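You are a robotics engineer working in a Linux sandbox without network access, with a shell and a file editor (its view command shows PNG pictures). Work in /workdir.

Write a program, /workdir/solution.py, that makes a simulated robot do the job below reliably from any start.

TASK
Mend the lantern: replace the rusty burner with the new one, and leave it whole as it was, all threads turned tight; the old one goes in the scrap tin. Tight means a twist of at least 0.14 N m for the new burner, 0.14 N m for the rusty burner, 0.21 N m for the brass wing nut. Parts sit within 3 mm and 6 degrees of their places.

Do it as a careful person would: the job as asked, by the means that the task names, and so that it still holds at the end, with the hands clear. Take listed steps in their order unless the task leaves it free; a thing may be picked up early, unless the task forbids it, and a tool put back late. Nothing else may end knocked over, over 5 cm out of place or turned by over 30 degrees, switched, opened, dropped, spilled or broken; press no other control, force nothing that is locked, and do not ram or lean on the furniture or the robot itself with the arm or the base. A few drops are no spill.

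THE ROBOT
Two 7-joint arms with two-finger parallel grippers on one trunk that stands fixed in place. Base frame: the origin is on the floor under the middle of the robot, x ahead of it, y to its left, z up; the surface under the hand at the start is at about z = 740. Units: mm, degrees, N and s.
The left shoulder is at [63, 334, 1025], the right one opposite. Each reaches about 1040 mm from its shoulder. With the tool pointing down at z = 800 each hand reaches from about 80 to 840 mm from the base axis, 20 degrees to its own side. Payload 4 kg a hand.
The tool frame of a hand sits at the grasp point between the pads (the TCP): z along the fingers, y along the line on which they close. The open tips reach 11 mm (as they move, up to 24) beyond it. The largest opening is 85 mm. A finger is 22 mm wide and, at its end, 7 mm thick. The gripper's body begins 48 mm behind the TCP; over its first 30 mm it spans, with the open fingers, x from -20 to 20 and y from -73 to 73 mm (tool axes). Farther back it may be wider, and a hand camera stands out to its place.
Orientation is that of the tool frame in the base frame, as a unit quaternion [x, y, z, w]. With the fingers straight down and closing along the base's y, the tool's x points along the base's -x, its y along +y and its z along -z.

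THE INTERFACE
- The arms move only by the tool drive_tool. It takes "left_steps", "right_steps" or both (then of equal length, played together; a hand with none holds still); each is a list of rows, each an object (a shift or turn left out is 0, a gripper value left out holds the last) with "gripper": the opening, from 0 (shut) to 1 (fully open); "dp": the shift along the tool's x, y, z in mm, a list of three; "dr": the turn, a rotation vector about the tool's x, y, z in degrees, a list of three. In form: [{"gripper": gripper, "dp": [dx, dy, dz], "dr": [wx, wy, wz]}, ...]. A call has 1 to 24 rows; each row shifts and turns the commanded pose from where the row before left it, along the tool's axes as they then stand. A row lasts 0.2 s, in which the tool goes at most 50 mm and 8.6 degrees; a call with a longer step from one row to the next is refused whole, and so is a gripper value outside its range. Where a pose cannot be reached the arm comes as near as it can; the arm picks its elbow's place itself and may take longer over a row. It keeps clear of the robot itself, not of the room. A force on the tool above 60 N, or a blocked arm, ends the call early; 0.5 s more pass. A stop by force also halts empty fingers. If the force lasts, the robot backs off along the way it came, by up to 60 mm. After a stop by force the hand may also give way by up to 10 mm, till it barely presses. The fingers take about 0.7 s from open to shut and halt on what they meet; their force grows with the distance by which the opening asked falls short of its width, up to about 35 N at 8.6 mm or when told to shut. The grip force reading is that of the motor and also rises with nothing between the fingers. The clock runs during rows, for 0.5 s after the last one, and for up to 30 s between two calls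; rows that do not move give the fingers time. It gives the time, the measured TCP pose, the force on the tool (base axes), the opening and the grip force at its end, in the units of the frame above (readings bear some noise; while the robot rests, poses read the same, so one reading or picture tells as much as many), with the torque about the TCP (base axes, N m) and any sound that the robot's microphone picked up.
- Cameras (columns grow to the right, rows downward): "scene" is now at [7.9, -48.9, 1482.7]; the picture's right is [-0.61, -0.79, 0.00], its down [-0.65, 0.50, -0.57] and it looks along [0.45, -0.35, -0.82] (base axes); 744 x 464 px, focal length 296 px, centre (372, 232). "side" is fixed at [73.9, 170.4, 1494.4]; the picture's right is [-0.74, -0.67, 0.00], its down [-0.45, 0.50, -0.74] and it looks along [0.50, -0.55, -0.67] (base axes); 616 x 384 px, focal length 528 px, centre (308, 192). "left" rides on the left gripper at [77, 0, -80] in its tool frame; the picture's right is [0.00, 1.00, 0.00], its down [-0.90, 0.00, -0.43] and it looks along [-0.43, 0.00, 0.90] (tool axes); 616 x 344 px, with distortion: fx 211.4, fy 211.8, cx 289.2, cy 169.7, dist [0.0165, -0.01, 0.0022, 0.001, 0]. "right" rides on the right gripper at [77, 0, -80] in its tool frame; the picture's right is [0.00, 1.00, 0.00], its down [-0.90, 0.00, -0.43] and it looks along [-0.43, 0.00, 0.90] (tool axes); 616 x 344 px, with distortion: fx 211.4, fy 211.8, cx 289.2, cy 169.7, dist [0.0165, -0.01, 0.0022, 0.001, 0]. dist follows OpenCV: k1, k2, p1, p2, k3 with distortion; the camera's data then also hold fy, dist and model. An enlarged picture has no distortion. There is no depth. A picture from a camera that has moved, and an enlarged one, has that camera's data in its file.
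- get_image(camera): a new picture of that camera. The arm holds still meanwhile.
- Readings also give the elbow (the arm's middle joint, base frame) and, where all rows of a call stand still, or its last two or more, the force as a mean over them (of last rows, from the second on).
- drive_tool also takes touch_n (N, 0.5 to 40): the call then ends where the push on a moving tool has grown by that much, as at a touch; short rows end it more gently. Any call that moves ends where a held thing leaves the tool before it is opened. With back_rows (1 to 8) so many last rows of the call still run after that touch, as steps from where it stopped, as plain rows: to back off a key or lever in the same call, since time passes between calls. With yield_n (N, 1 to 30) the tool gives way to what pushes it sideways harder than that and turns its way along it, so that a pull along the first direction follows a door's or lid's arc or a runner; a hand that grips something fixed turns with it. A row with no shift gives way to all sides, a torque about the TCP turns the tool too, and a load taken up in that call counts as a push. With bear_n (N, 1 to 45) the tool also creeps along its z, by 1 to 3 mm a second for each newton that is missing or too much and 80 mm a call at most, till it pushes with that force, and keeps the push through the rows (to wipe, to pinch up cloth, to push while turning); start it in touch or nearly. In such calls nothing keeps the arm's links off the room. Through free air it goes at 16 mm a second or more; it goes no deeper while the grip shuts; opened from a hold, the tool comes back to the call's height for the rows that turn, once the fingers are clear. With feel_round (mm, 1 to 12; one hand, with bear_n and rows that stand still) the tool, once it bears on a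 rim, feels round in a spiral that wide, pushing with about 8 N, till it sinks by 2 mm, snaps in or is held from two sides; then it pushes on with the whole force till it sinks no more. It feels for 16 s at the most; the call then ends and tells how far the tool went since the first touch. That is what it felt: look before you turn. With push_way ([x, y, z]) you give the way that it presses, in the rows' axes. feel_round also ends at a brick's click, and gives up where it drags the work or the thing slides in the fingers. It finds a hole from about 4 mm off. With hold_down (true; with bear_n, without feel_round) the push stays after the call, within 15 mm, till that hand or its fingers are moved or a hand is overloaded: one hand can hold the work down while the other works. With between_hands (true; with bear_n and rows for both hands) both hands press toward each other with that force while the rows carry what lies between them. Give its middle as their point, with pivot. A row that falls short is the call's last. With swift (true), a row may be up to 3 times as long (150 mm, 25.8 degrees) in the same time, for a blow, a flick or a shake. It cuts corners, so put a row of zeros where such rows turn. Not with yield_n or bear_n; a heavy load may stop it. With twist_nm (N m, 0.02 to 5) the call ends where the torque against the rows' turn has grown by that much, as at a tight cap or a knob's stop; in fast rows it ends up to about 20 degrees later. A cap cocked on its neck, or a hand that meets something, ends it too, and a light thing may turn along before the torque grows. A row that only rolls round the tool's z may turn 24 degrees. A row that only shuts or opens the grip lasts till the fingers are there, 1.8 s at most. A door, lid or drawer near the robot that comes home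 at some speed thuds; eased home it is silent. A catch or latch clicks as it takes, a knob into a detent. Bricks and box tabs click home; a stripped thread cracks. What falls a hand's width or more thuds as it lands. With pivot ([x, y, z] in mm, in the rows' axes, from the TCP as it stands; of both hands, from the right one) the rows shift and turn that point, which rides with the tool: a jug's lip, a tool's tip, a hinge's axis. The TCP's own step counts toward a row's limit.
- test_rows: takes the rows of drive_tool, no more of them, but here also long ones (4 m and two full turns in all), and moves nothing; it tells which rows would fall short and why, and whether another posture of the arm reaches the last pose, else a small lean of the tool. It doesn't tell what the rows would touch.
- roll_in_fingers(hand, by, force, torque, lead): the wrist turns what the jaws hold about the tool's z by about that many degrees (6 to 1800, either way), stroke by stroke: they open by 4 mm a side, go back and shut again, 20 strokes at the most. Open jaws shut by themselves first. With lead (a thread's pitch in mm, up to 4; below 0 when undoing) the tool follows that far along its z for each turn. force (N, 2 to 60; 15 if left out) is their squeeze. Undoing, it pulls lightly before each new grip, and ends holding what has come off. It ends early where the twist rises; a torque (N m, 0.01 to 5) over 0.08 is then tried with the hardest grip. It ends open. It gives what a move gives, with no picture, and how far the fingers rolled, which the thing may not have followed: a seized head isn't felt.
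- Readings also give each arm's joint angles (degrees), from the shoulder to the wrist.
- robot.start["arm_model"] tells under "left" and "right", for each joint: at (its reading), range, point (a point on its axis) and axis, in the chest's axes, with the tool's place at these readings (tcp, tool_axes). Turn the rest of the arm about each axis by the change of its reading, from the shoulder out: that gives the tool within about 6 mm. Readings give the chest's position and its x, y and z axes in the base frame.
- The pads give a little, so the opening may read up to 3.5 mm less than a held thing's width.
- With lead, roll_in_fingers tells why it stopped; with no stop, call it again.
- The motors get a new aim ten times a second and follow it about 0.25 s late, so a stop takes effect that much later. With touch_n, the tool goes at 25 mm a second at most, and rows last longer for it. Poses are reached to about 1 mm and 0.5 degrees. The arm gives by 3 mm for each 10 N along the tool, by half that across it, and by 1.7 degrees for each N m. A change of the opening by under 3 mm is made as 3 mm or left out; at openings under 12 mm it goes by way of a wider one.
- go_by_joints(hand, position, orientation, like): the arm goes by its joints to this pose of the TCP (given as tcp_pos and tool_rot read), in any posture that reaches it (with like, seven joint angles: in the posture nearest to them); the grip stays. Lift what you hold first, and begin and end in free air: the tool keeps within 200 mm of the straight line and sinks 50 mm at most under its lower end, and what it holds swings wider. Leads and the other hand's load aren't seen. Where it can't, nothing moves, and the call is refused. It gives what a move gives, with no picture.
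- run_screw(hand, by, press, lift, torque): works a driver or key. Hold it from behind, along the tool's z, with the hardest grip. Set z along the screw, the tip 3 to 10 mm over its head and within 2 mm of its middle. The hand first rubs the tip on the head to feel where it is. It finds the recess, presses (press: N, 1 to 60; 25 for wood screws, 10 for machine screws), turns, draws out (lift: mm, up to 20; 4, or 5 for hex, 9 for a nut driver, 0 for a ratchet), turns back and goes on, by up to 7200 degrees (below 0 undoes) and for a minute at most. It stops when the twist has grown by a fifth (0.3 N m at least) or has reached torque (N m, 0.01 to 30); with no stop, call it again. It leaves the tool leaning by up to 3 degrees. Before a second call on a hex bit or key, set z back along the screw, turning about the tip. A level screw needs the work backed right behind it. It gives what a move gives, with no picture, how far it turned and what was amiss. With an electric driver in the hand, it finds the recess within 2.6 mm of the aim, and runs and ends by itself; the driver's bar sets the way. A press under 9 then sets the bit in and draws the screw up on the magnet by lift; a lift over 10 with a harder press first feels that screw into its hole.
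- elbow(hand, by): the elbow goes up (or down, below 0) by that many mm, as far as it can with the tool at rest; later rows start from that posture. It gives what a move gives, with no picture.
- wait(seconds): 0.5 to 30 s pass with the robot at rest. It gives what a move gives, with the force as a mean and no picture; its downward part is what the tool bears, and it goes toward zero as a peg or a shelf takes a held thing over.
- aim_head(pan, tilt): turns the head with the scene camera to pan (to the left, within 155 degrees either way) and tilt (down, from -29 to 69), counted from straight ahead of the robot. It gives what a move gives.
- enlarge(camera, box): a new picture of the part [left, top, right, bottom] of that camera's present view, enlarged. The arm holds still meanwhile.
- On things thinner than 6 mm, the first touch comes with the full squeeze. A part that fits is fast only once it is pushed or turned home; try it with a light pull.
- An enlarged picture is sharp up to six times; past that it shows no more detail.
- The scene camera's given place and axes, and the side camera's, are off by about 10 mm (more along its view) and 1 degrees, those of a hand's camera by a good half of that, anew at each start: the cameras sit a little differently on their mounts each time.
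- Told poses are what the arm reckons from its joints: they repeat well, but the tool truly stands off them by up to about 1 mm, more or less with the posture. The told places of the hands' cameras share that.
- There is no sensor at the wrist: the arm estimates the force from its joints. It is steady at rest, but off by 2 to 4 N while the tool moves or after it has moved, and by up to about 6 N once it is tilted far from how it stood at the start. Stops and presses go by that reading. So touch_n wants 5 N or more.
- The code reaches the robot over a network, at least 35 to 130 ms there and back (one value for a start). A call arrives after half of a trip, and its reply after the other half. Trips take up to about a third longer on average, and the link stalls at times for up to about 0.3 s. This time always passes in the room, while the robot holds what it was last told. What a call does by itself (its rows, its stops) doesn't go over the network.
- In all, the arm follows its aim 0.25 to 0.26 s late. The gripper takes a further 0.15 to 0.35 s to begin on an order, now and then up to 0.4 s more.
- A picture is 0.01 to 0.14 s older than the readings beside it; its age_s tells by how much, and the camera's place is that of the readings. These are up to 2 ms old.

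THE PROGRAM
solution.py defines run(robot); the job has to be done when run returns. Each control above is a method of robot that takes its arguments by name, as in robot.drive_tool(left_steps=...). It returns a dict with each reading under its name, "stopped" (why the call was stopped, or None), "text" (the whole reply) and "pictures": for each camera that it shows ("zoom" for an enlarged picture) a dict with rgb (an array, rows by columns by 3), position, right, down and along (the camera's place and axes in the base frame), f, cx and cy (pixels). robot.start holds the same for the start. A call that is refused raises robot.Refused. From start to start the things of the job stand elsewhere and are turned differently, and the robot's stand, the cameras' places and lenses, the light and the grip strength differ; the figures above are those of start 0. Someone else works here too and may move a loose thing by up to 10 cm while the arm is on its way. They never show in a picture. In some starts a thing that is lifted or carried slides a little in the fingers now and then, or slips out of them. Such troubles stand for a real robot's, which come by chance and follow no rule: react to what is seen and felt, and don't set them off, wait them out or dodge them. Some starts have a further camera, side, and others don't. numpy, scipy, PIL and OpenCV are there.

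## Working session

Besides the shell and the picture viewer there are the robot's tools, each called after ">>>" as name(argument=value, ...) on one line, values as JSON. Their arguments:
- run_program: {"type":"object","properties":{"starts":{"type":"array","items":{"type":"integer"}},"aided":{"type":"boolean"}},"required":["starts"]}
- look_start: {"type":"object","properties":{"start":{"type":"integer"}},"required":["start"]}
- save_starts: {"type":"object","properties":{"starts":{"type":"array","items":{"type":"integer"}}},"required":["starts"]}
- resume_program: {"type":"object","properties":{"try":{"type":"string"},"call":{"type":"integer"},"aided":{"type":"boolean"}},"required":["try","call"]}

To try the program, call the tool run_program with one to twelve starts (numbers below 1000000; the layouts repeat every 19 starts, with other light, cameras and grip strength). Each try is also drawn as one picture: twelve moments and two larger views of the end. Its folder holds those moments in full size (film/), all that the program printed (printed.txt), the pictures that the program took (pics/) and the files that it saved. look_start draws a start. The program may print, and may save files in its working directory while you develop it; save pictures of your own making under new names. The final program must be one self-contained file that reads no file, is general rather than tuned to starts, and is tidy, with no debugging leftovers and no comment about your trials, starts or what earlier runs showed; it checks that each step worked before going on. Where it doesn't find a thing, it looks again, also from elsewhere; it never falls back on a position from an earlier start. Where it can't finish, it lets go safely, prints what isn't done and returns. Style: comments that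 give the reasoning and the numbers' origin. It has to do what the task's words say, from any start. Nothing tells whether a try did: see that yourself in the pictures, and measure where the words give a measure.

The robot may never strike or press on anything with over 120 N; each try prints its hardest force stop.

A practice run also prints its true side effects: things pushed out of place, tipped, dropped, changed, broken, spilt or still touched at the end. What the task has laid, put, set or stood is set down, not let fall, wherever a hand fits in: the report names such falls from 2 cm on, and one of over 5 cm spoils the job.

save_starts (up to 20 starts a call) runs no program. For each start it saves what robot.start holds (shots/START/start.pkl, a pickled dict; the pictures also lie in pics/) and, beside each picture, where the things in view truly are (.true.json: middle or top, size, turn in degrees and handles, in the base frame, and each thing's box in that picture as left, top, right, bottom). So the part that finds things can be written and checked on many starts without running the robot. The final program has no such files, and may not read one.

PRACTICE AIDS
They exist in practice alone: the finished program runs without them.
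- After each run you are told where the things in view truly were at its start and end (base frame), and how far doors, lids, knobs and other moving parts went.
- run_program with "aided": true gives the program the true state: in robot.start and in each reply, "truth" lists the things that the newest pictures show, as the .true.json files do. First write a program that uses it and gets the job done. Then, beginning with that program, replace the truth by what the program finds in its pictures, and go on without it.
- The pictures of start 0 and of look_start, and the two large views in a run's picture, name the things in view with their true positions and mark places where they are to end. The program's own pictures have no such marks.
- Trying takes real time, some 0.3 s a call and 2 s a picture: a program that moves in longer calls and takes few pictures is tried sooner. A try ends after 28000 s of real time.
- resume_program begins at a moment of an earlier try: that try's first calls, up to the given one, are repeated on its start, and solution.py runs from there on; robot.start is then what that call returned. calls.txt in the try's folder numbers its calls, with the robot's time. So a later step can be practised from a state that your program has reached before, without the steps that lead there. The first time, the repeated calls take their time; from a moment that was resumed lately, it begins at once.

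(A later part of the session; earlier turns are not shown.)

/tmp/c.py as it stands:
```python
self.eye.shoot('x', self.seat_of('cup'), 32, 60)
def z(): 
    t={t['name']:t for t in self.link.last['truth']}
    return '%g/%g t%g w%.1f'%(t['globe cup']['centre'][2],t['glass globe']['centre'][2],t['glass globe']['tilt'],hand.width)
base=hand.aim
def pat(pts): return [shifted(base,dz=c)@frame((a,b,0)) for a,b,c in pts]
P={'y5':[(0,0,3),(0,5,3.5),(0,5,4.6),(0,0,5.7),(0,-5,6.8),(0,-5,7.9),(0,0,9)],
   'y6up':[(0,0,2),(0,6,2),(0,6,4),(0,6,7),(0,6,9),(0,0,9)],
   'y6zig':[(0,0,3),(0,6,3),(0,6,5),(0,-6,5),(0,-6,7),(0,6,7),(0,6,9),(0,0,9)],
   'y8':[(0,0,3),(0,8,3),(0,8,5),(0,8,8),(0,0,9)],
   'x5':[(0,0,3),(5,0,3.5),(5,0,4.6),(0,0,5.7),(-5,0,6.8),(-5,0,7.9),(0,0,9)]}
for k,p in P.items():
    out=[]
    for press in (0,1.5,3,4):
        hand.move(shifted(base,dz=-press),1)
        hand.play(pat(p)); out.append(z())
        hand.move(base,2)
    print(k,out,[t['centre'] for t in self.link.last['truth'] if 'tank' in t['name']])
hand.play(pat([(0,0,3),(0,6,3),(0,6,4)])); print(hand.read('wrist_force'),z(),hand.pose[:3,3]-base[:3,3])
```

```bash
cd /workdir && sed -n 331,660p src/d_job.py; cat dev/log.py; cat dev/ed.py; cat dev/lg.sh; cat tmp/c.py
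```

```text
        """The press has taken the commanded pose 20 mm or so below the tool: up till it is gone, and a little more."""
        hand = self.left
        for _ in range(8):
            if hand.read("wrist_force")[2] < 7:
                break
            hand.rise(7, 4)
        hand.rise(5, 5)
        hand.aim = hand.pose

    def release_hold(self):
        hand = self.left
        if self.hold is not None:
            self.right.rise_to(BENCH + 240)
            self.ease_off()
            hand.move(shifted(hand.aim, *(100 * toward(HOLD_BEARING)), 100), 20)
            hand.move(LEFT_REST)
            hand.lift_elbow()
            self.hold = None

    def keep_hold(self, thread):
        """Holds the lantern down, anew if the push has faded or the tips aren't where this thread wants them."""
        radius = apart(self.left.pose @ LEFT_TIP, self.at["lantern"])
        if self.hold is None or self.left.read("wrist_force")[2] < 18 or abs(radius - thread.hold) > 2.5:
            self.hold_down(thread.hold)
            self.measure_lantern()

    # ------------------------------------------------------------ threads

    def stroke_back(self, name, angle):
        """Lets go, swings the wrist back and grips again, nearer to where the part has drawn the hand."""
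        hand, part = self.right, PARTS[name]
        lift = part.thread.lift if angle else 0
        high = shifted(hand.aim, *(hand.pose - hand.aim)[:2, 3] / 2)
        high[2, 3] = self.seat_of(name)[2, 3] + part.thread.level(self.engaged[name]) + part.grip + lift
        swing = hand.rolls(high, angle)
        steps = [None, *swing, None, *line(swing[-1], shifted(swing[-1], dz=-lift), 12)] if lift else swing
        hand.holding = False
        hand.play([part.opening, high, *steps, None, 0.0])
        if abs(hand.width - part.width) > 2.5:
            raise Trouble(f"lost the grip on the {part.label}")

    def bearing_on(self, name):
        """The hand's bearing, counted from the posts' line."""
        thread = PARTS[name].thread
        middle = (thread.low + thread.high) / 2
        return middle + wrap(heading_of(self.right.aim) - self.posts - middle)

    def turn(self, name, angle, pace, **options):
        """Turns the gripped part, following its thread's lead. Returns why it stopped."""
        hand, thread = self.right, PARTS[name].thread
        before, engaged = self.bearing_on(name), self.engaged[name]
        stopped = hand.roll(angle, thread.level(engaged - angle) - thread.level(engaged), pace, **options)
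        self.engaged[name] -= self.bearing_on(name) - before
        return stopped

    def comes_free(self):
        """A light pull: a thread that still holds stops it within 3 mm."""
        hand = self.right
        start = hand.aim
        if hand.rise(8, 2, touch_n=8):
            hand.move(start, 3)
            return False
        return True

    def unscrew(self, name):
        """Turns the gripped part off its thread. The first stroke, against the tight thread, is a slow one."""
        hand, part = self.right, PARTS[name]
        thread, pace = part.thread, 12
        while self.engaged[name] > 100 or not self.comes_free():
            if self.engaged[name] < -1400:
                raise Trouble(f"the {part.label} does not come off")
            if self.bearing_on(name) > thread.high - 20:
                self.stroke_back(name, thread.low - thread.high)
            self.turn(name, thread.high - self.bearing_on(name), pace)
            pace = 23
        self.take(name, upright(hand.pose[:2, 3], 0, hand.pose[2, 3] - part.grip))
        hand.rise(part.hover - 7, 5)

    def screw_home(self, name):
        """Turns the held part, which rests on its thread's mouth, till it is tight.

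        A stroke ends where the twist has grown by 0.4 N m, about twice what is asked. Some of that is the arm's own
        friction, so a last 14 degrees follow; the twist that goes away as the fingers open is then the thread's.
        """
        hand, part = self.right, PARTS[name]
        thread, last_pull = part.thread, -math.inf
        self.load, self.fitted[name], self.engaged[name] = None, frame(part.seat), 0.0
        hand.holding = False
        while self.engaged[name] < thread.run + 900:
            if self.bearing_on(name) < thread.low + 20:
                self.stroke_back(name, thread.high - thread.low)
            pace = 23 if self.engaged[name] < thread.run - 300 else 10
            if not self.turn(name, thread.low - self.bearing_on(name), pace, twist_nm=0.4):
                continue
            again = self.engaged[name] - last_pull < 25
            if self.bearing_on(name) < thread.low + 12 and not thread.lift:
                self.stroke_back(name, 60)
            self.turn(name, -14, 5)
            last_pull, twist = self.engaged[name], hand.read("wrist_torque")[2]
            hand.open(part.opening)
            if again or abs(twist - hand.read("wrist_torque")[2]) > 0.25:
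                if self.engaged[name] < 0.87 * thread.run:
                    raise Trouble(f"the {part.label} binds before it is home")
                return
            self.stroke_back(name, 0)
        self.engaged[name] = 0.0
        raise Trouble(f"the {part.label} does not get tight")

    # ------------------------------------------------------------ parts on the lantern

    def clear_of(self, name):
        """Lifts the open fingers off a part on the lantern; between the posts they first turn well clear of those."""
        hand = self.right
        if PARTS[name].thread is BURNER and length(between(self.seat_of(name), hand.aim)[:3, 3]) < 60:
            hand.roll(-35 - self.bearing_on(name))
        hand.move(self.above(name, hand.aim), 12)

    def measure_lantern(self):
        if not self.eye.on_bench("lantern") and not self.eye.on_bench("lantern", rough=True):
            self.release_hold()
            self.search("lantern")
            raise Trouble("the lantern has been moved")

    def go_over(self, name):
        """Goes above a part's seat and measures the lantern. From along the posts, the near one would hide the middle."""
        self.right.lift_elbow()
        self.travel(self.above(name, self.grip_on(name, self.seat_of(name), self.posts - 32 * PARTS[name].round)), PARTS[name].opening)
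        self.measure_lantern()
        if PARTS[name].thread:
            self.keep_hold(PARTS[name].thread)

    def take_off(self, name):
        hand, part = self.right, PARTS[name]
        self.go_over(name)
        if not self.eye.on_lantern(name):
            raise Trouble(f"the {part.label} is not on its seat")
        pose, bearing = self.pose_of(name), heading_of(hand.aim)
        if part.thread:
            pose[2, 3] = self.seat_of(name)[2, 3] + part.thread.level(self.engaged[name])
        if not part.round:
            bearing = heading_of(facing(pose, self.posts + 60 * (name in NUTS)))
        tool = self.grip_on(name, pose, bearing)
        if abs(hand.spin_to(tool)) > 8:
            hand.roll(hand.spin_to(tool))
        if not self.close_on(name, tool):
            raise Trouble(f"no grip on the {part.label}")
        if part.thread:
            self.unscrew(name)
        else:
            self.take(name, pose)
            if name == "globe":
                self.shed_cup()
            hand.move(shifted(tool, dz=part.hover + 6), 4)

    def shed_cup(self):
        """The cup tends to cling to the globe; wagging it against the burner, which it rings, strips it off."""
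        base = self.right.aim
        for _ in range(4):
            self.right.play([shifted(base, dz=z) @ frame((0, y, 0)) for y, z in
                             ((0, 3), (6, 3), (6, 5), (-6, 5), (-6, 7), (6, 7), (6, 9), (0, 9))])
            if not self.eye.cup_rises(7):
                return
        self.right.move(base, 3)
        self.fitted["globe"] = frame(PARTS["globe"].seat)
        self.let_go(PARTS["globe"].opening)
        raise Trouble("the cup clings to the globe")

    def tool_for(self, seat):
        """The tool's pose that has the load on this seat. A thread starts at the high end of the wrist's stroke."""
        part = PARTS[self.load]
        bearing = self.posts + (part.thread.high if part.thread else -32 * part.round)
        if not part.round and not part.thread:
            return facing(seat, bearing) @ np.linalg.inv(self.in_hand)
        return spun(seat, bearing - heading_of(seat @ np.linalg.inv(self.in_hand))) @ np.linalg.inv(self.in_hand)

    def held_true(self):
        """Whether the load sits in the fingers as a straight grip leaves it. Only so does it go between the posts."""
        part = PARTS[self.load]
        return 180 - tilt_of(self.in_hand) < (3 if part.thread else 7) and abs(self.in_hand[2, 3] - part.grip) < 4 \
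            and abs(self.right.width - part.width) < 2.5

    def put_on(self):
        """Lowers the load onto its seat, or onto its thread's mouth. The height at the touch tells whether it went in."""
        hand, name = self.right, self.load
        part = PARTS[name]
        mouth = part.thread.level(0) if part.thread else 0
        if not self.held_true():
            raise Trouble(f"the {part.label} is held askew")
        self.travel(shifted(self.tool_for(self.seat_of(name)), dz=part.hover + 10))
        for attempt in range(3):
            if not (self.eye.in_hand() and self.held_true()):
                raise Trouble(f"the {part.label} has shifted in the fingers")
            tool = self.tool_for(self.eye.seat(name))
            hand.move(shifted(tool, dz=part.hover), 3)
            hand.trim()
            hand.play(line(shifted(tool, dz=part.hover), shifted(tool, dz=mouth - 5), 2), touch_n=6)
            if hand.pose[2, 3] - tool[2, 3] - mouth > 2.3 and (attempt or name in NUTS):
                hand.play([None] * 3, bear_n=8, feel_round=3)
            if abs(hand.pose[2, 3] - tool[2, 3] - mouth) < 2.3:
                return
            hand.move(shifted(hand.aim, dz=tool[2, 3] + part.hover + 10 - hand.aim[2, 3]), 4)
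        raise Trouble(f"the {part.label} does not go on")

    def refit(self):
        name = self.load
        part = PARTS[name]
        self.put_on()
        if part.thread:
            self.screw_home(name)
        else:
            self.fitted[name] = frame(part.seat)
            self.let_go(part.opening)
        self.clear_of(name)
        self.measure_lantern()
        if not self.eye.on_lantern(name) or length(self.fitted[name][:3, 3] - part.seat) > 2.5:
            raise Trouble(f"the {part.label} does not sit in its place")

    def scrap(self):
        """Sets the load down in the middle of the tin, after a look at the tin from just over its rim."""
        for _ in range(3):
            goal = self.heading_for(shifted(self.at["tin"], dz=TIN_FLOOR), but="tin")
            self.travel(shifted(goal @ np.linalg.inv(self.in_hand), dz=50))
            if self.eye.on_bench("tin"):
                goal[:2, 3] = self.at["tin"][:2, 3]
                self.set_down(goal)
                return
            self.at["tin"] = next(self.eye.candidates([self.eye.look()], "tin"), self.at["tin"])
        self.park()
        self.search("tin")
        raise Trouble("the scrap tin was not in its place")

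    # ------------------------------------------------------------ the whole job

    def put_down(self):
        if self.load == "lantern":
            self.set_down(upright(self.pose_of("lantern")[:2, 3], heading_of(self.pose_of("lantern"))))
        else:
            self.park()

    def recover(self, name):
        """After a mishap: frees the hand and finds out where the part is."""
        hand, part = self.right, PARTS[name]
        if hand.holding:
            self.put_down()
        elif self.load == "lantern":      # it was only just over the bench
            self.at[name] = upright(self.pose_of(name)[:2, 3], heading_of(self.pose_of(name)))
        elif self.load and apart(hand.pose, self.seat_of(name)) < 70:       # it may have fallen onto its seat
            self.fitted[name], self.engaged[name] = frame(part.seat), 0.0
        self.let_go(max(part.opening, hand.width))
        self.clear_of(name)
        if name in self.fitted:
            self.go_over(name)
            if not self.eye.on_lantern(name):
                self.search(name)
        elif name not in self.at:
            self.search(name)

    def persist(self, name, step):
        """Does a step with a part. After a mishap it starts over from where the part then is."""
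        for attempt in range(TRIES):
            try:
                if attempt:
                    self.recover(name)
                return step()
            except Trouble:
                if attempt == TRIES - 1:
                    raise

    def move_part(self, name, deliver):
        if name in self.fitted:
            self.take_off(name)
        else:
            if deliver == self.refit and PARTS[name].thread:
                self.go_over(name)
            self.pick_up(name)
        deliver()

    def draw_near(self):
        self.carry_lantern(upright(self.work, WORK_HEADING))

    def put_back(self):
        self.release_hold()
        if self.home is not None:
            self.carry_lantern(self.home)

    def steps(self):
        """The new burner is parked first: that clears the place of work and brings it within easy reach."""
        def each(names, wording, deliver):
            return [(wording.format(PARTS[name].label), name, functools.partial(self.move_part, name, deliver))
                    for name in names]

        return [*each(["new"], "put the {} ready", self.park),
                ("draw the lantern near", "lantern", self.draw_near),
                *each([*NUTS, "hood", "globe", "cup"], "take the {} off", self.park),
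                *each(["rusty"], "put the {} in the scrap tin", self.scrap),
                *each(["new", "cup", "globe", "hood", *NUTS], "fit the {}", self.refit),
                ("put the lantern back", "lantern", self.put_back)]

    def stand_clear(self):
        """Sets down whatever is held and lifts both hands away, as far as that can be done."""
        hand = self.right
        with contextlib.suppress(Stuck):
            if hand.holding:
                self.put_down()
        with contextlib.suppress(Stuck):
            if hand.holding:              # no better place was found: straight down till it touches
                hand.rise(BENCH - 8 - self.pose_of(self.load)[2, 3], 4, touch_n=6)
        with contextlib.suppress(Stuck):
            hand.open(min(85, hand.width + 10))
            hand.rise_to(BENCH + 270)
            self.release_hold()


def run(robot):
    job = Job(robot)
    to_do = job.steps()
    try:
        job.survey()
        while to_do:
            job.persist(*to_do[0][1:])
            to_do.pop(0)
        print("The lantern is whole again with the new burner in it, and the rusty one is in the scrap tin.")
    except Stuck as cause:
        print(f"Stopped: {cause}. Not done: {'; '.join(step[0] for step in to_do)}.")
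    job.stand_clear()


import pickle, traceback, sys
LOG = open('log.txt', 'w')
SHOTS = []
_count = [0]
_call = Link.call
JOB = [None]
_truth = [[]]
_TN = {"nut": "wing nut", "hood": "lantern hood", "globe": "glass globe", "cup": "globe cup", "rusty": "rusty burner",
       "burner": "new burner", "lantern": "lantern tank", "tin": "scrap tin"}
_SKIP = ("persist", "_trouble", 'play', 'move', 'rise', 'roll', 'move_part', 'run', '_run', '<module>', '<lambda>', '<genexpr>', '_logged', '_fit', 'look', 'fit')


def _f(v, n=1):
    return ' '.join('%.*f' % (n, x) for x in v)


def _where(depth=3):
    f = sys._getframe(1)
    where = []
    while f is not None:
        if f.f_code.co_name not in _SKIP and 'self' in f.f_locals:
            where.append(f.f_code.co_name)
        f = f.f_back
    return '/'.join(reversed(where[:depth]))


def _state(job):
    more = {k: copy.deepcopy(getattr(job, k)) for k in ('home', 'held_at', 'engaged', 'work') if hasattr(job, k)}
    more.update({'eye.' + k: getattr(job.eye, k) for k in ('told', 'wood', 'bare', 'clear')})
    more['eye.lens'] = {k: v for k, v in job.eye.lens.items() if k != 'rgb'}
    more['size'] = job.eye.lens['rgb'].shape
    return dict(at={a: b.copy() for a, b in job.at.items() if b is not None}, fitted={a: b.copy() for a, b in job.fitted.items()},
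                load=job.load, in_hand=job.in_hand, hold=job.hold, mount=job.eye.mount, more=more)


def _logged(self, name, **k):
    reply = _call(self, name, **k)
    _count[0] += 1
    where = _where()
    o, job = self.last, JOB[0]
    truth = [t for t in reply.get('truth', []) if 'centre' in t]
    if name in ('enlarge', 'get_image'):
        _truth[0] = reply.get('truth', [])
        pic = list(reply['pictures'].values())[0]
        SHOTS.append(dict(call=_count[0], where=where, args=k, cam={a: b for a, b in pic.items() if a != 'rgb'}, truth=reply.get('truth'),
                          last={a: b for a, b in o.items() if a.startswith(('left', 'right', 't')) and a not in ('text', 'truth')}, fits=[], **_state(job)))
        LOG.write('%d %s PIC\n' % (_count[0], where))
        return reply
    h = 'left' if 'left_steps' in k or k.get('hand') == 'left' else 'right'
    T = frame(o[h + '_tcp_pos'], Rotation.from_quat(o[h + '_tool_rot']).as_rotvec(degrees=True))
    near = sorted(truth, key=lambda t: length(np.subtract(t['centre'], T[:3, 3] - (0, 0, 25))))[:1] + [t for t in truth if 'tank' in t['name']]
    extra = [l[:100] for l in reply['text'].split('\n') if l and not l.startswith(('left', 'right', 'chest', 'head', 't:'))]
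    LOG.write('%d t%.0f %s %s%s [%s] b%.0f F[%s] Tz%.2f w%.1f J%.0f,%.0f e%.0f L%.0f %s %s\n' % (
        _count[0], o['t'], where, h[0].upper(), len(k.get(h + '_steps', [])) or name, _f(T[:3, 3]), heading_of(T), _f(o[h + '_wrist_force'], 0), o[h + '_wrist_torque'][2],
        o[h + '_width'], o[h + '_joint angles'][2], o[h + '_joint angles'][6], o[h + '_elbow'][2], o['left_wrist_force'][2],
        ' '.join('|%s %s y%g t%g' % (t['name'].split()[-1], _f(t['centre'], 0), t['yaw'], t['tilt']) for t in near), extra or ''))
    return reply


Link.call = _logged
_init = Job.__init__


def _init_logged(self, robot):
    _init(self, robot)
    JOB[0] = self


Job.__init__ = _init_logged
_align = align


def align(view, solids, guesses, spread):
    pose, rating = _align(view, solids, guesses, spread)
    f = sys._getframe(1)
    name = next((g.f_locals['name'] for g in (f, f.f_back) if isinstance(g.f_locals.get('name'), str)), None)
    c = [t for t in _truth[0] if name and _TN[PARTS[name].shape] in t['name']]
    c.sort(key=lambda t: length(np.subtract(t.get('centre', t.get('top'))[:2], pose[:2, 3])))
    e = ''
    if c:
        t = c[0]
        e = 'err %s h%.1f (t%g z%g)' % (_f(pose[:2, 3] - t.get('centre', t.get('top'))[:2]), wrap(heading_of(pose) - t['yaw'], 180), t.get('tilt', 0), t.get('foot_top_z', [0])[0])
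    d = between(guesses[len(guesses) // 2], pose)
    LOG.write('   # fit %s %s r%.2f at [%s] d[%s | %s] %s\n' % (_where(2), name, rating, _f(pose[:3, 3]), _f(d[:3, 3]), _f(turn_of(d)), e))
    if SHOTS: SHOTS[-1]['fits'].append((name, pose, rating, _where(1), guesses, spread))
    return pose, rating


def _trouble(self, *a):
    Exception.__init__(self, *a)
    LOG.write('   # TROUBLE %s: %s\n' % (_where(), a))
    print('!', _count[0], a[0])


Stuck.__init__ = _trouble
_run = run


def run(robot):
    try:
        _run(robot)
    except Exception as e:
        LOG.write(traceback.format_exc())
        print('EXC', repr(e)[:200], 'at call', _count[0])
    finally:
        if JOB[0]: LOG.write('mount %s %s\n' % (_f(between(JOB[0].eye.told, JOB[0].eye.mount)[:3, 3]), _f(turn_of(between(JOB[0].eye.told, JOB[0].eye.mount)), 2)))
        LOG.close()
        pickle.dump(SHOTS, open('shots.pkl', 'wb'))
def sub(f, a, b, n=1):
    s=open(f).read()
    assert s.count(a)>=1, (f,a)
    assert n==0 or s.count(a)==n, (f,a,s.count(a))
    open(f,'w').write(s.replace(a,b))
def cut(f,a,b,new):
    s=open(f).read()
    i=s.index(a); j=s.index(b,i) if b else len(s)
    open(f,'w').write(s[:i]+new+s[j:])
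G,H,P,F,S,E,J=['/workdir/src/'+x for x in ('a_geometry.py','b_hand.py','c_1shapes.py','c_2fit.py','c_3scene.py','c_4eye.py','d_job.py')]
#!/bin/bash
# lg.sh run from to [width]
awk -v a=$2 -v b=$3 '{ if ($1 ~ /^[0-9]+$/) c=$1; if (c>=a && c<=b) print }' /workdir/runs/$1/log.txt | grep -v " PIC$" | sed 's/|tank [^|\[]*|tank/|tank/; s/stopped in row \([0-9]*\) (right hand): /stop\1 /; s/the force on the tool changed by as much as was asked.*/touch/' | cut -c1-${4:-190}
rng = np.random.default_rng(1)
def where(tn, near):
    self.eye.look()
    c = [t for t in _truth[0] if tn in t['name'] and 'centre' in t]
    c.sort(key=lambda t: length(np.subtract(t['centre'][:2], near)))
    return c[0]
def close(name, t):
    pose = upright(t['centre'])
    self.travel(shifted(self.above(name, self.grip_on(name, pose, -15)), dz=20), 85)
    self.eye.look(posed(SHAPES[PARTS[name].shape], pose), 25)
    print(name, t['centre'], t['yaw'], t['tilt'], t['foot_top_z'], 'call', _count[0])
r = self.right.link.call('test_rows', right_steps=[{'dp': [0, 0, -50]}]); print({k: v for k, v in r.items() if k != 'truth'})
r = self.right.link.call('test_rows', right_steps=[{'dp': [900, 0, -50]}]); print({k: v for k, v in r.items() if k != 'truth'})
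spot = np.array([500., -330.])
for name, tn, n in (('far nut', 'wing nut', 8), ('new', 'new burner', 2), ('hood', 'hood', 1)):
    self.pick_up(name)
    for i in range(n):
        hand.rise_to(BENCH + 80)
        self.load = None
        self.travel(pointing_down((*spot, BENCH + (75 if name != 'hood' else 85)), -15 if name != 'hood' else -105, rng.uniform(-30, 30) if tn == 'wing nut' and i else 55))
        hand.open(70)
        hand.rise_to(BENCH + 160)
        t = where(tn, spot)
        close(name, t)
        if i < n - 1:
            hand.open(55)
            self.travel(pointing_down((*t['centre'][:2], BENCH + 24.5), rng.uniform(-60, 30)))
            hand.shut()
    self.at[name] = upright(t['centre'])
    spot += (-30, -100)
```

```bash
cd /workdir && python dev/mk.py real && ls runs | tail -8 && df -h /workdir | tail -1 && du -sh runs
```

```text
037_start5
037_start7
038_start1
038_start2
038_start8
038_start9
039_start8
040_start8
/dev/vda        252G  2.2G   79G   3% /
708M	runs
```

>>> run_program(starts=[14,15,16,18,22,23,24,25,26,29,30,31], aided=true)

```text
start 14: the program ran to its end; ended at 1022 s after 474 calls; force stops 0; side effects: none; picture: runs/041_start14/film.png
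truly, at the start (base frame, mm): lantern tank middle [612.0, -139.0, 820.0], turned -47.0 degrees; globe cup middle [612.0, -139.0, 805.0], turned -47.0 degrees; glass globe middle [612.0, -139.0, 842.0], turned -47.0 degrees; lantern hood middle [612.0, -139.0, 913.0], turned -47.0 degrees; new burner middle [497.0, 25.0, 759.0], turned -131.0 degrees; brass wing nut middle [570.0, -95.0, 896.0], turned -47.0 degrees; brass wing nut middle [653.0, -182.0, 896.0], turned -47.0 degrees; rusty burner middle [612.0, -139.0, 802.0], turned -47.0 degrees; scrap tin top [575.0, -400.0, 744.0], turned -90.0 degrees; fork bracket middle [510.0, 342.0, 802.0], turned -90.0 degrees; fork bracket middle [585.0, 342.0, 802.0], turned -90.0 degrees; scrap tin middle [575.0, -400.0, 757.0], turned -90.0 degrees
truly, at the end (base frame, mm): lantern tank middle [613.0, -139.0, 820.0], turned -47.0 degrees; globe cup middle [613.0, -140.0, 805.0], turned -46.0 degrees; glass globe middle [612.0, -140.0, 842.0], turned -48.0 degrees; lantern hood middle [612.0, -139.0, 913.0], turned -45.0 degrees; new burner middle [613.0, -139.0, 802.0], turned 113.0 degrees; brass wing nut middle [571.0, -96.0, 896.0], turned 32.0 degrees; brass wing nut middle [654.0, -183.0, 896.0], turned 74.0 degrees; rusty burner middle [576.0, -400.0, 763.0], turned 154.0 degrees; scrap tin top [575.0, -400.0, 744.0], turned -90.0 degrees; fork bracket middle [510.0, 342.0, 802.0], turned -90.0 degrees; fork bracket middle [585.0, 342.0, 802.0], turned -90.0 degrees; scrap tin middle [575.0, -400.0, 757.0], turned -90.0 degrees; lantern leaflet middle [791.0, -476.0, 873.0], turned -92.0 degrees
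The lantern is whole again with the new burner in it, and the rusty one is in the scrap tin.

start 15: the program ran to its end; ended at 1002 s after 461 calls; force stops 0; side effects: none; picture: runs/041_start15/film.png
truly, at the start (base frame, mm): lantern tank middle [546.0, -242.0, 820.0], turned -14.0 degrees; globe cup middle [546.0, -242.0, 805.0], turned -14.0 degrees; glass globe middle [546.0, -242.0, 842.0], turned -14.0 degrees; lantern hood middle [546.0, -242.0, 913.0], turned -14.0 degrees; new burner middle [585.0, -15.0, 759.0], turned 102.0 degrees; brass wing nut middle [488.0, -227.0, 896.0], turned -14.0 degrees; brass wing nut middle [604.0, -257.0, 896.0], turned -14.0 degrees; rusty burner middle [546.0, -242.0, 802.0], turned -14.0 degrees; scrap tin top [625.0, -500.0, 744.0], turned -90.0 degrees; scrap tin middle [625.0, -500.0, 757.0], turned -90.0 degrees
truly, at the end (base frame, mm): lantern tank middle [546.0, -242.0, 820.0], turned -15.0 degrees; globe cup middle [547.0, -242.0, 805.0], turned -1.0 degrees; glass globe middle [547.0, -242.0, 842.0], turned -14.0 degrees; lantern hood middle [546.0, -242.0, 913.0], turned -15.0 degrees; new burner middle [546.0, -242.0, 802.0], turned -26.0 degrees; brass wing nut middle [488.0, -227.0, 896.0], turned 90.0 degrees; brass wing nut middle [604.0, -258.0, 896.0], turned 90.0 degrees; rusty burner middle [625.0, -499.0, 763.0], turned 154.0 degrees; scrap tin top [625.0, -500.0, 744.0], turned -90.0 degrees; fork bracket middle [560.0, 242.0, 802.0], turned -90.0 degrees; fork bracket middle [635.0, 243.0, 802.0], turned -90.0 degrees; scrap tin middle [625.0, -500.0, 757.0], turned -90.0 degrees; lantern leaflet middle [869.0, -502.0, 873.0], turned -89.0 degrees
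The lantern is whole again with the new burner in it, and the rusty one is in the scrap tin.

start 16: the program ran to its end; ended at 1059 s after 491 calls; force stops 0; side effects: none; picture: runs/041_start16/film.png
truly, at the start (base frame, mm): lantern tank middle [644.0, -142.0, 820.0], turned -117.0 degrees; globe cup middle [644.0, -142.0, 805.0], turned -117.0 degrees; glass globe middle [644.0, -142.0, 842.0], turned -117.0 degrees; lantern hood middle [644.0, -142.0, 913.0], turned -117.0 degrees; new burner middle [457.0, -117.0, 759.0], turned -104.0 degrees; brass wing nut middle [671.0, -89.0, 896.0], turned -117.0 degrees; brass wing nut middle [616.0, -195.0, 896.0], turned -117.0 degrees; rusty burner middle [644.0, -142.0, 802.0], turned -117.0 degrees; scrap tin top [575.0, -400.0, 744.0], turned -90.0 degrees; scrap tin middle [575.0, -400.0, 757.0], turned -90.0 degrees
truly, at the end (base frame, mm): lantern tank middle [644.0, -142.0, 820.0], turned -117.0 degrees; globe cup middle [644.0, -141.0, 805.0], turned -120.0 degrees; glass globe middle [643.0, -141.0, 842.0], turned -123.0 degrees; lantern hood middle [644.0, -142.0, 913.0], turned -117.0 degrees; new burner middle [644.0, -142.0, 802.0], turned -146.0 degrees; brass wing nut middle [672.0, -89.0, 896.0], turned -12.0 degrees; brass wing nut middle [617.0, -195.0, 896.0], turned -17.0 degrees; rusty burner middle [575.0, -399.0, 763.0], turned -27.0 degrees; scrap tin top [575.0, -400.0, 744.0], turned -90.0 degrees; fork bracket middle [510.0, 342.0, 802.0], turned -90.0 degrees; fork bracket middle [585.0, 342.0, 802.0], turned -90.0 degrees; scrap tin middle [575.0, -400.0, 757.0], turned -90.0 degrees; lantern leaflet middle [862.0, -431.0, 873.0], turned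 -89.0 degrees
! 35 the part slipped out of the fingers
! 468 the part slipped out of the fingers
The lantern is whole again with the new burner in it, and the rusty one is in the scrap tin.

start 18: the program ran to its end; ended at 1010 s after 458 calls; force stops 0; side effects: none; picture: runs/041_start18/film.png
truly, at the start (base frame, mm): lantern tank middle [650.0, -243.0, 820.0], turned -102.0 degrees; globe cup middle [650.0, -243.0, 805.0], turned -102.0 degrees; glass globe middle [650.0, -243.0, 842.0], turned -102.0 degrees; lantern hood middle [650.0, -243.0, 913.0], turned -102.0 degrees; new burner middle [652.0, -47.0, 759.0], turned 108.0 degrees; brass wing nut middle [663.0, -184.0, 896.0], turned -102.0 degrees; brass wing nut middle [638.0, -301.0, 896.0], turned -102.0 degrees; rusty burner middle [650.0, -243.0, 802.0], turned -102.0 degrees; scrap tin top [625.0, -450.0, 744.0], turned -90.0 degrees; scrap tin middle [625.0, -450.0, 757.0], turned -90.0 degrees
truly, at the end (base frame, mm): lantern tank middle [651.0, -243.0, 820.0], turned -102.0 degrees; globe cup middle [651.0, -244.0, 805.0], turned -102.0 degrees; glass globe middle [651.0, -244.0, 842.0], turned -102.0 degrees; lantern hood middle [651.0, -243.0, 913.0], turned -102.0 degrees; new burner middle [651.0, -243.0, 802.0], turned -106.0 degrees; brass wing nut middle [664.0, -185.0, 896.0], turned -6.0 degrees; brass wing nut middle [639.0, -302.0, 896.0], turned 7.0 degrees; rusty burner middle [625.0, -449.0, 763.0], turned 153.0 degrees; scrap tin top [625.0, -450.0, 744.0], turned -90.0 degrees; fork bracket middle [560.0, 292.0, 802.0], turned -90.0 degrees; scrap tin middle [625.0, -450.0, 757.0], turned -90.0 degrees; lantern leaflet middle [927.0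, -402.0, 873.0], turned -88.0 degrees; fork bracket middle [635.0, 292.0, 802.0], turned -90.0 degrees
The lantern is whole again with the new burner in it, and the rusty one is in the scrap tin.

start 22: the program ran to its end; ended at 1055 s after 492 calls; force stops 1, the hardest at 60 N; side effects: none; picture: runs/041_start22/film.png
truly, at the start (base frame, mm): lantern tank middle [695.0, -171.0, 820.0], turned -50.0 degrees; globe cup middle [695.0, -171.0, 805.0], turned -50.0 degrees; glass globe middle [695.0, -171.0, 842.0], turned -50.0 degrees; lantern hood middle [695.0, -171.0, 913.0], turned -50.0 degrees; new burner middle [656.0, -18.0, 759.0], turned -176.0 degrees; brass wing nut middle [657.0, -125.0, 896.0], turned -50.0 degrees; brass wing nut middle [734.0, -217.0, 896.0], turned -50.0 degrees; rusty burner middle [695.0, -171.0, 802.0], turned -50.0 degrees; scrap tin top [625.0, -400.0, 744.0], turned -90.0 degrees; scrap tin middle [625.0, -400.0, 757.0], turned -90.0 degrees
truly, at the end (base frame, mm): lantern tank middle [694.0, -171.0, 820.0], turned -50.0 degrees; globe cup middle [694.0, -172.0, 805.0], turned -39.0 degrees; glass globe middle [694.0, -172.0, 842.0], turned -61.0 degrees; lantern hood middle [695.0, -171.0, 913.0], turned -50.0 degrees; new burner middle [694.0, -171.0, 802.0], turned 19.0 degrees; brass wing nut middle [655.0, -125.0, 896.0], turned 22.0 degrees; brass wing nut middle [733.0, -217.0, 896.0], turned 70.0 degrees; rusty burner middle [626.0, -399.0, 763.0], turned 153.0 degrees; scrap tin top [625.0, -400.0, 744.0], turned -90.0 degrees; fork bracket middle [560.0, 342.0, 802.0], turned -90.0 degrees; scrap tin middle [625.0, -400.0, 757.0], turned -90.0 degrees; fork bracket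 middle [635.0, 343.0, 802.0], turned -90.0 degrees; lantern leaflet middle [937.0, -422.0, 873.0], turned -91.0 degrees
! 180 the right hand does not get to its place
The lantern is whole again with the new burner in it, and the rusty one is in the scrap tin.

start 23: the program ran to its end; ended at 1051 s after 471 calls; force stops 0; side effects: none; picture: runs/041_start23/film.png
truly, at the start (base frame, mm): lantern tank middle [595.0, -103.0, 820.0], turned -135.0 degrees; globe cup middle [595.0, -103.0, 805.0], turned -135.0 degrees; glass globe middle [595.0, -103.0, 842.0], turned -135.0 degrees; lantern hood middle [595.0, -103.0, 913.0], turned -135.0 degrees; new burner middle [725.0, 55.0, 759.0], turned -63.0 degrees; brass wing nut middle [637.0, -60.0, 896.0], turned -135.0 degrees; brass wing nut middle [553.0, -146.0, 896.0], turned -135.0 degrees; rusty burner middle [595.0, -103.0, 802.0], turned -135.0 degrees; scrap tin top [564.0, -305.0, 744.0], turned 140.0 degrees; scrap tin middle [564.0, -305.0, 757.0], turned 140.0 degrees
truly, at the end (base frame, mm): lantern tank middle [594.0, -103.0, 820.0], turned -134.0 degrees; globe cup middle [595.0, -101.0, 805.0], turned -134.0 degrees; glass globe middle [594.0, -101.0, 842.0], turned -134.0 degrees; lantern hood middle [595.0, -103.0, 913.0], turned -134.0 degrees; new burner middle [594.0, -103.0, 802.0], turned -117.0 degrees; brass wing nut middle [636.0, -60.0, 896.0], turned -23.0 degrees; brass wing nut middle [553.0, -146.0, 896.0], turned -29.0 degrees; rusty burner middle [564.0, -306.0, 763.0], turned -23.0 degrees; scrap tin top [564.0, -305.0, 744.0], turned 140.0 degrees; fork bracket middle [510.0, 342.0, 802.0], turned -90.0 degrees; scrap tin middle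 [564.0, -305.0, 757.0], turned 140.0 degrees; fork bracket middle [585.0, 342.0, 802.0], turned -90.0 degrees
The lantern is whole again with the new burner in it, and the rusty one is in the scrap tin.

start 24: the program ran to its end; ended at 1038 s after 459 calls; force stops 0; side effects: none; picture: runs/041_start24/film.png
truly, at the start (base frame, mm): lantern tank middle [590.0, -231.0, 820.0], turned -88.0 degrees; globe cup middle [590.0, -231.0, 805.0], turned -88.0 degrees; glass globe middle [590.0, -231.0, 842.0], turned -88.0 degrees; lantern hood middle [590.0, -231.0, 913.0], turned -88.0 degrees; new burner middle [498.0, -89.0, 759.0], turned -169.0 degrees; brass wing nut middle [588.0, -171.0, 896.0], turned -88.0 degrees; brass wing nut middle [593.0, -291.0, 896.0], turned -88.0 degrees; rusty burner middle [590.0, -231.0, 802.0], turned -88.0 degrees; scrap tin top [575.0, -400.0, 744.0], turned -90.0 degrees; scrap tin middle [575.0, -400.0, 757.0], turned -90.0 degrees; lantern leaflet middle [844.0, -423.0, 873.0], turned -91.0 degrees
truly, at the end (base frame, mm): lantern tank middle [591.0, -232.0, 820.0], turned -88.0 degrees; globe cup middle [590.0, -233.0, 805.0], turned -87.0 degrees; glass globe middle [591.0, -232.0, 842.0], turned -87.0 degrees; lantern hood middle [591.0, -232.0, 913.0], turned -88.0 degrees; new burner middle [591.0, -232.0, 802.0], turned -10.0 degrees; brass wing nut middle [588.0, -172.0, 896.0], turned 16.0 degrees; brass wing nut middle [593.0, -292.0, 896.0], turned 20.0 degrees; rusty burner middle [575.0, -400.0, 763.0], turned 153.0 degrees; scrap tin top [575.0, -400.0, 744.0], turned -90.0 degrees; scrap tin middle [575.0, -400.0, 757.0], turned -90.0 degrees; fork bracket middle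 [510.0, 342.0, 802.0], turned -90.0 degrees; fork bracket middle [585.0, 342.0, 802.0], turned -90.0 degrees; lantern leaflet middle [844.0, -423.0, 873.0], turned -91.0 degrees
The lantern is whole again with the new burner in it, and the rusty one is in the scrap tin.

start 25: the program ran to its end; ended at 1022 s after 459 calls; force stops 0; side effects: none; picture: runs/041_start25/film.png
truly, at the start (base frame, mm): lantern tank middle [703.0, -140.0, 820.0], turned -80.0 degrees; globe cup middle [703.0, -140.0, 805.0], turned -80.0 degrees; glass globe middle [703.0, -140.0, 842.0], turned -80.0 degrees; lantern hood middle [703.0, -140.0, 913.0], turned -80.0 degrees; new burner middle [636.0, -314.0, 759.0], turned 145.0 degrees; brass wing nut middle [693.0, -81.0, 896.0], turned -80.0 degrees; brass wing nut middle [714.0, -200.0, 896.0], turned -80.0 degrees; rusty burner middle [703.0, -140.0, 802.0], turned -80.0 degrees; scrap tin top [675.0, -450.0, 744.0], turned -90.0 degrees; scrap tin middle [675.0, -450.0, 757.0], turned -90.0 degrees
truly, at the end (base frame, mm): lantern tank middle [704.0, -139.0, 820.0], turned -80.0 degrees; globe cup middle [704.0, -140.0, 805.0], turned -80.0 degrees; glass globe middle [703.0, -140.0, 842.0], turned -73.0 degrees; lantern hood middle [703.0, -139.0, 913.0], turned -80.0 degrees; new burner middle [704.0, -139.0, 802.0], turned -46.0 degrees; brass wing nut middle [693.0, -80.0, 896.0], turned 26.0 degrees; brass wing nut middle [714.0, -199.0, 896.0], turned 28.0 degrees; rusty burner middle [675.0, -450.0, 763.0], turned 111.0 degrees; scrap tin top [675.0, -450.0, 744.0], turned -90.0 degrees; fork bracket middle [610.0, 292.0, 802.0], turned -90.0 degrees; fork bracket middle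 [685.0, 292.0, 802.0], turned -90.0 degrees; lantern leaflet middle [863.0, -459.0, 873.0], turned -95.0 degrees; scrap tin middle [675.0, -450.0, 757.0], turned -90.0 degrees
The lantern is whole again with the new burner in it, and the rusty one is in the scrap tin.

start 26: the program ran to its end; ended at 1003 s after 460 calls; force stops 0; side effects: none; picture: runs/041_start26/film.png
truly, at the start (base frame, mm): lantern tank middle [553.0, -148.0, 820.0], turned -123.0 degrees; globe cup middle [553.0, -148.0, 805.0], turned -123.0 degrees; glass globe middle [553.0, -148.0, 842.0], turned -123.0 degrees; lantern hood middle [553.0, -148.0, 913.0], turned -123.0 degrees; new burner middle [550.0, 121.0, 759.0], turned 106.0 degrees; brass wing nut middle [586.0, -98.0, 896.0], turned -123.0 degrees; brass wing nut middle [520.0, -198.0, 896.0], turned -123.0 degrees; rusty burner middle [553.0, -148.0, 802.0], turned -123.0 degrees; scrap tin top [575.0, -400.0, 744.0], turned -90.0 degrees; scrap tin middle [575.0, -400.0, 757.0], turned -90.0 degrees
truly, at the end (base frame, mm): lantern tank middle [554.0, -148.0, 820.0], turned -123.0 degrees; globe cup middle [554.0, -147.0, 805.0], turned -122.0 degrees; glass globe middle [553.0, -148.0, 842.0], turned -122.0 degrees; lantern hood middle [553.0, -147.0, 913.0], turned -122.0 degrees; new burner middle [554.0, -148.0, 802.0], turned 51.0 degrees; brass wing nut middle [586.0, -97.0, 896.0], turned -10.0 degrees; brass wing nut middle [521.0, -198.0, 896.0], turned -19.0 degrees; rusty burner middle [575.0, -400.0, 763.0], turned -28.0 degrees; scrap tin top [575.0, -400.0, 744.0], turned -90.0 degrees; fork bracket middle [510.0, 342.0, 802.0], turned -90.0 degrees; lantern leaflet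 middle [788.0, -332.0, 873.0], turned -88.0 degrees; fork bracket middle [585.0, 342.0, 802.0], turned -90.0 degrees; scrap tin middle [575.0, -400.0, 757.0], turned -90.0 degrees
The lantern is whole again with the new burner in it, and the rusty one is in the scrap tin.

start 29: the program ran to its end; ended at 1025 s after 463 calls; force stops 0; side effects: none; picture: runs/041_start29/film.png
truly, at the start (base frame, mm): lantern tank middle [723.0, -153.0, 820.0], turned -12.0 degrees; globe cup middle [723.0, -153.0, 805.0], turned -12.0 degrees; glass globe middle [723.0, -153.0, 842.0], turned -12.0 degrees; lantern hood middle [723.0, -153.0, 913.0], turned -12.0 degrees; new burner middle [681.0, 55.0, 759.0], turned 151.0 degrees; brass wing nut middle [665.0, -141.0, 896.0], turned -12.0 degrees; brass wing nut middle [782.0, -165.0, 896.0], turned -12.0 degrees; rusty burner middle [723.0, -153.0, 802.0], turned -12.0 degrees; scrap tin top [675.0, -400.0, 744.0], turned -90.0 degrees; fork bracket middle [610.0, 342.0, 802.0], turned -90.0 degrees
truly, at the end (base frame, mm): lantern tank middle [723.0, -153.0, 820.0], turned -11.0 degrees; globe cup middle [724.0, -154.0, 805.0], turned -10.0 degrees; glass globe middle [724.0, -153.0, 842.0], turned -10.0 degrees; lantern hood middle [724.0, -153.0, 913.0], turned -11.0 degrees; new burner middle [723.0, -153.0, 802.0], turned 28.0 degrees; brass wing nut middle [664.0, -142.0, 896.0], turned 76.0 degrees; brass wing nut middle [782.0, -164.0, 896.0], turned 116.0 degrees; rusty burner middle [676.0, -399.0, 763.0], turned 153.0 degrees; scrap tin top [675.0, -400.0, 744.0], turned -90.0 degrees; scrap tin middle [675.0, -400.0, 757.0], turned -90.0 degrees; fork bracket middle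 [610.0, 342.0, 802.0], turned -90.0 degrees; fork bracket middle [685.0, 343.0, 802.0], turned -90.0 degrees
The lantern is whole again with the new burner in it, and the rusty one is in the scrap tin.

start 30: the program ran to its end; ended at 1025 s after 478 calls; force stops 0; side effects: none; picture: runs/041_start30/film.png
truly, at the start (base frame, mm): lantern tank middle [478.0, -89.0, 820.0], turned -84.0 degrees; globe cup middle [478.0, -89.0, 805.0], turned -84.0 degrees; glass globe middle [478.0, -89.0, 842.0], turned -84.0 degrees; lantern hood middle [478.0, -89.0, 913.0], turned -84.0 degrees; new burner middle [511.0, 48.0, 759.0], turned -74.0 degrees; brass wing nut middle [472.0, -30.0, 896.0], turned -84.0 degrees; brass wing nut middle [485.0, -149.0, 896.0], turned -84.0 degrees; rusty burner middle [478.0, -89.0, 802.0], turned -84.0 degrees; scrap tin top [662.0, -250.0, 744.0], turned 30.0 degrees; scrap tin middle [662.0, -250.0, 757.0], turned 30.0 degrees
truly, at the end (base frame, mm): lantern tank middle [479.0, -89.0, 820.0], turned -83.0 degrees; globe cup middle [478.0, -89.0, 805.0], turned -83.0 degrees; glass globe middle [479.0, -88.0, 842.0], turned -83.0 degrees; lantern hood middle [478.0, -89.0, 913.0], turned -83.0 degrees; new burner middle [479.0, -89.0, 802.0], turned 154.0 degrees; brass wing nut middle [471.0, -30.0, 896.0], turned 16.0 degrees; brass wing nut middle [486.0, -149.0, 896.0], turned 20.0 degrees; rusty burner middle [663.0, -250.0, 763.0], turned 153.0 degrees; scrap tin top [662.0, -250.0, 744.0], turned 30.0 degrees; fork bracket middle [510.0, 342.0, 802.0], turned -90.0 degrees; fork bracket middle [585.0, 342.0, 802.0], turned -90.0 degrees; scrap tin middle [662.0, -250.0, 757.0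], turned 30.0 degrees
! 35 the part slipped out of the fingers
The lantern is whole again with the new burner in it, and the rusty one is in the scrap tin.

start 31: the program ran to its end; ended at 1065 s after 466 calls; force stops 0; side effects: none; picture: runs/041_start31/film.png
truly, at the start (base frame, mm): lantern tank middle [494.0, -187.0, 820.0], turned -93.0 degrees; globe cup middle [494.0, -187.0, 805.0], turned -93.0 degrees; glass globe middle [494.0, -187.0, 842.0], turned -93.0 degrees; lantern hood middle [494.0, -187.0, 913.0], turned -93.0 degrees; new burner middle [751.0, 56.0, 759.0], turned 134.0 degrees; brass wing nut middle [498.0, -127.0, 896.0], turned -93.0 degrees; brass wing nut middle [491.0, -247.0, 896.0], turned -93.0 degrees; rusty burner middle [494.0, -187.0, 802.0], turned -93.0 degrees; scrap tin top [575.0, -400.0, 744.0], turned -90.0 degrees; scrap tin middle [575.0, -400.0, 757.0], turned -90.0 degrees
truly, at the end (base frame, mm): lantern tank middle [494.0, -185.0, 820.0], turned -93.0 degrees; globe cup middle [493.0, -186.0, 805.0], turned -92.0 degrees; glass globe middle [494.0, -186.0, 842.0], turned -93.0 degrees; lantern hood middle [495.0, -186.0, 913.0], turned -93.0 degrees; new burner middle [494.0, -185.0, 802.0], turned -133.0 degrees; brass wing nut middle [497.0, -126.0, 896.0], turned -12.0 degrees; brass wing nut middle [491.0, -245.0, 896.0], turned 23.0 degrees; rusty burner middle [576.0, -399.0, 763.0], turned 152.0 degrees; scrap tin top [575.0, -400.0, 744.0], turned -90.0 degrees; fork bracket middle [510.0, 342.0, 802.0], turned -90.0 degrees; scrap tin middle [575.0, -400.0, 757.0], turned -90.0 degrees; fork bracket middle [585.0, 342.0, 802.0], turned -90.0 degrees; lantern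 leaflet middle [858.0, -316.0, 873.0], turned -83.0 degrees
The lantern is whole again with the new burner in it, and the rusty one is in the scrap tin.
```

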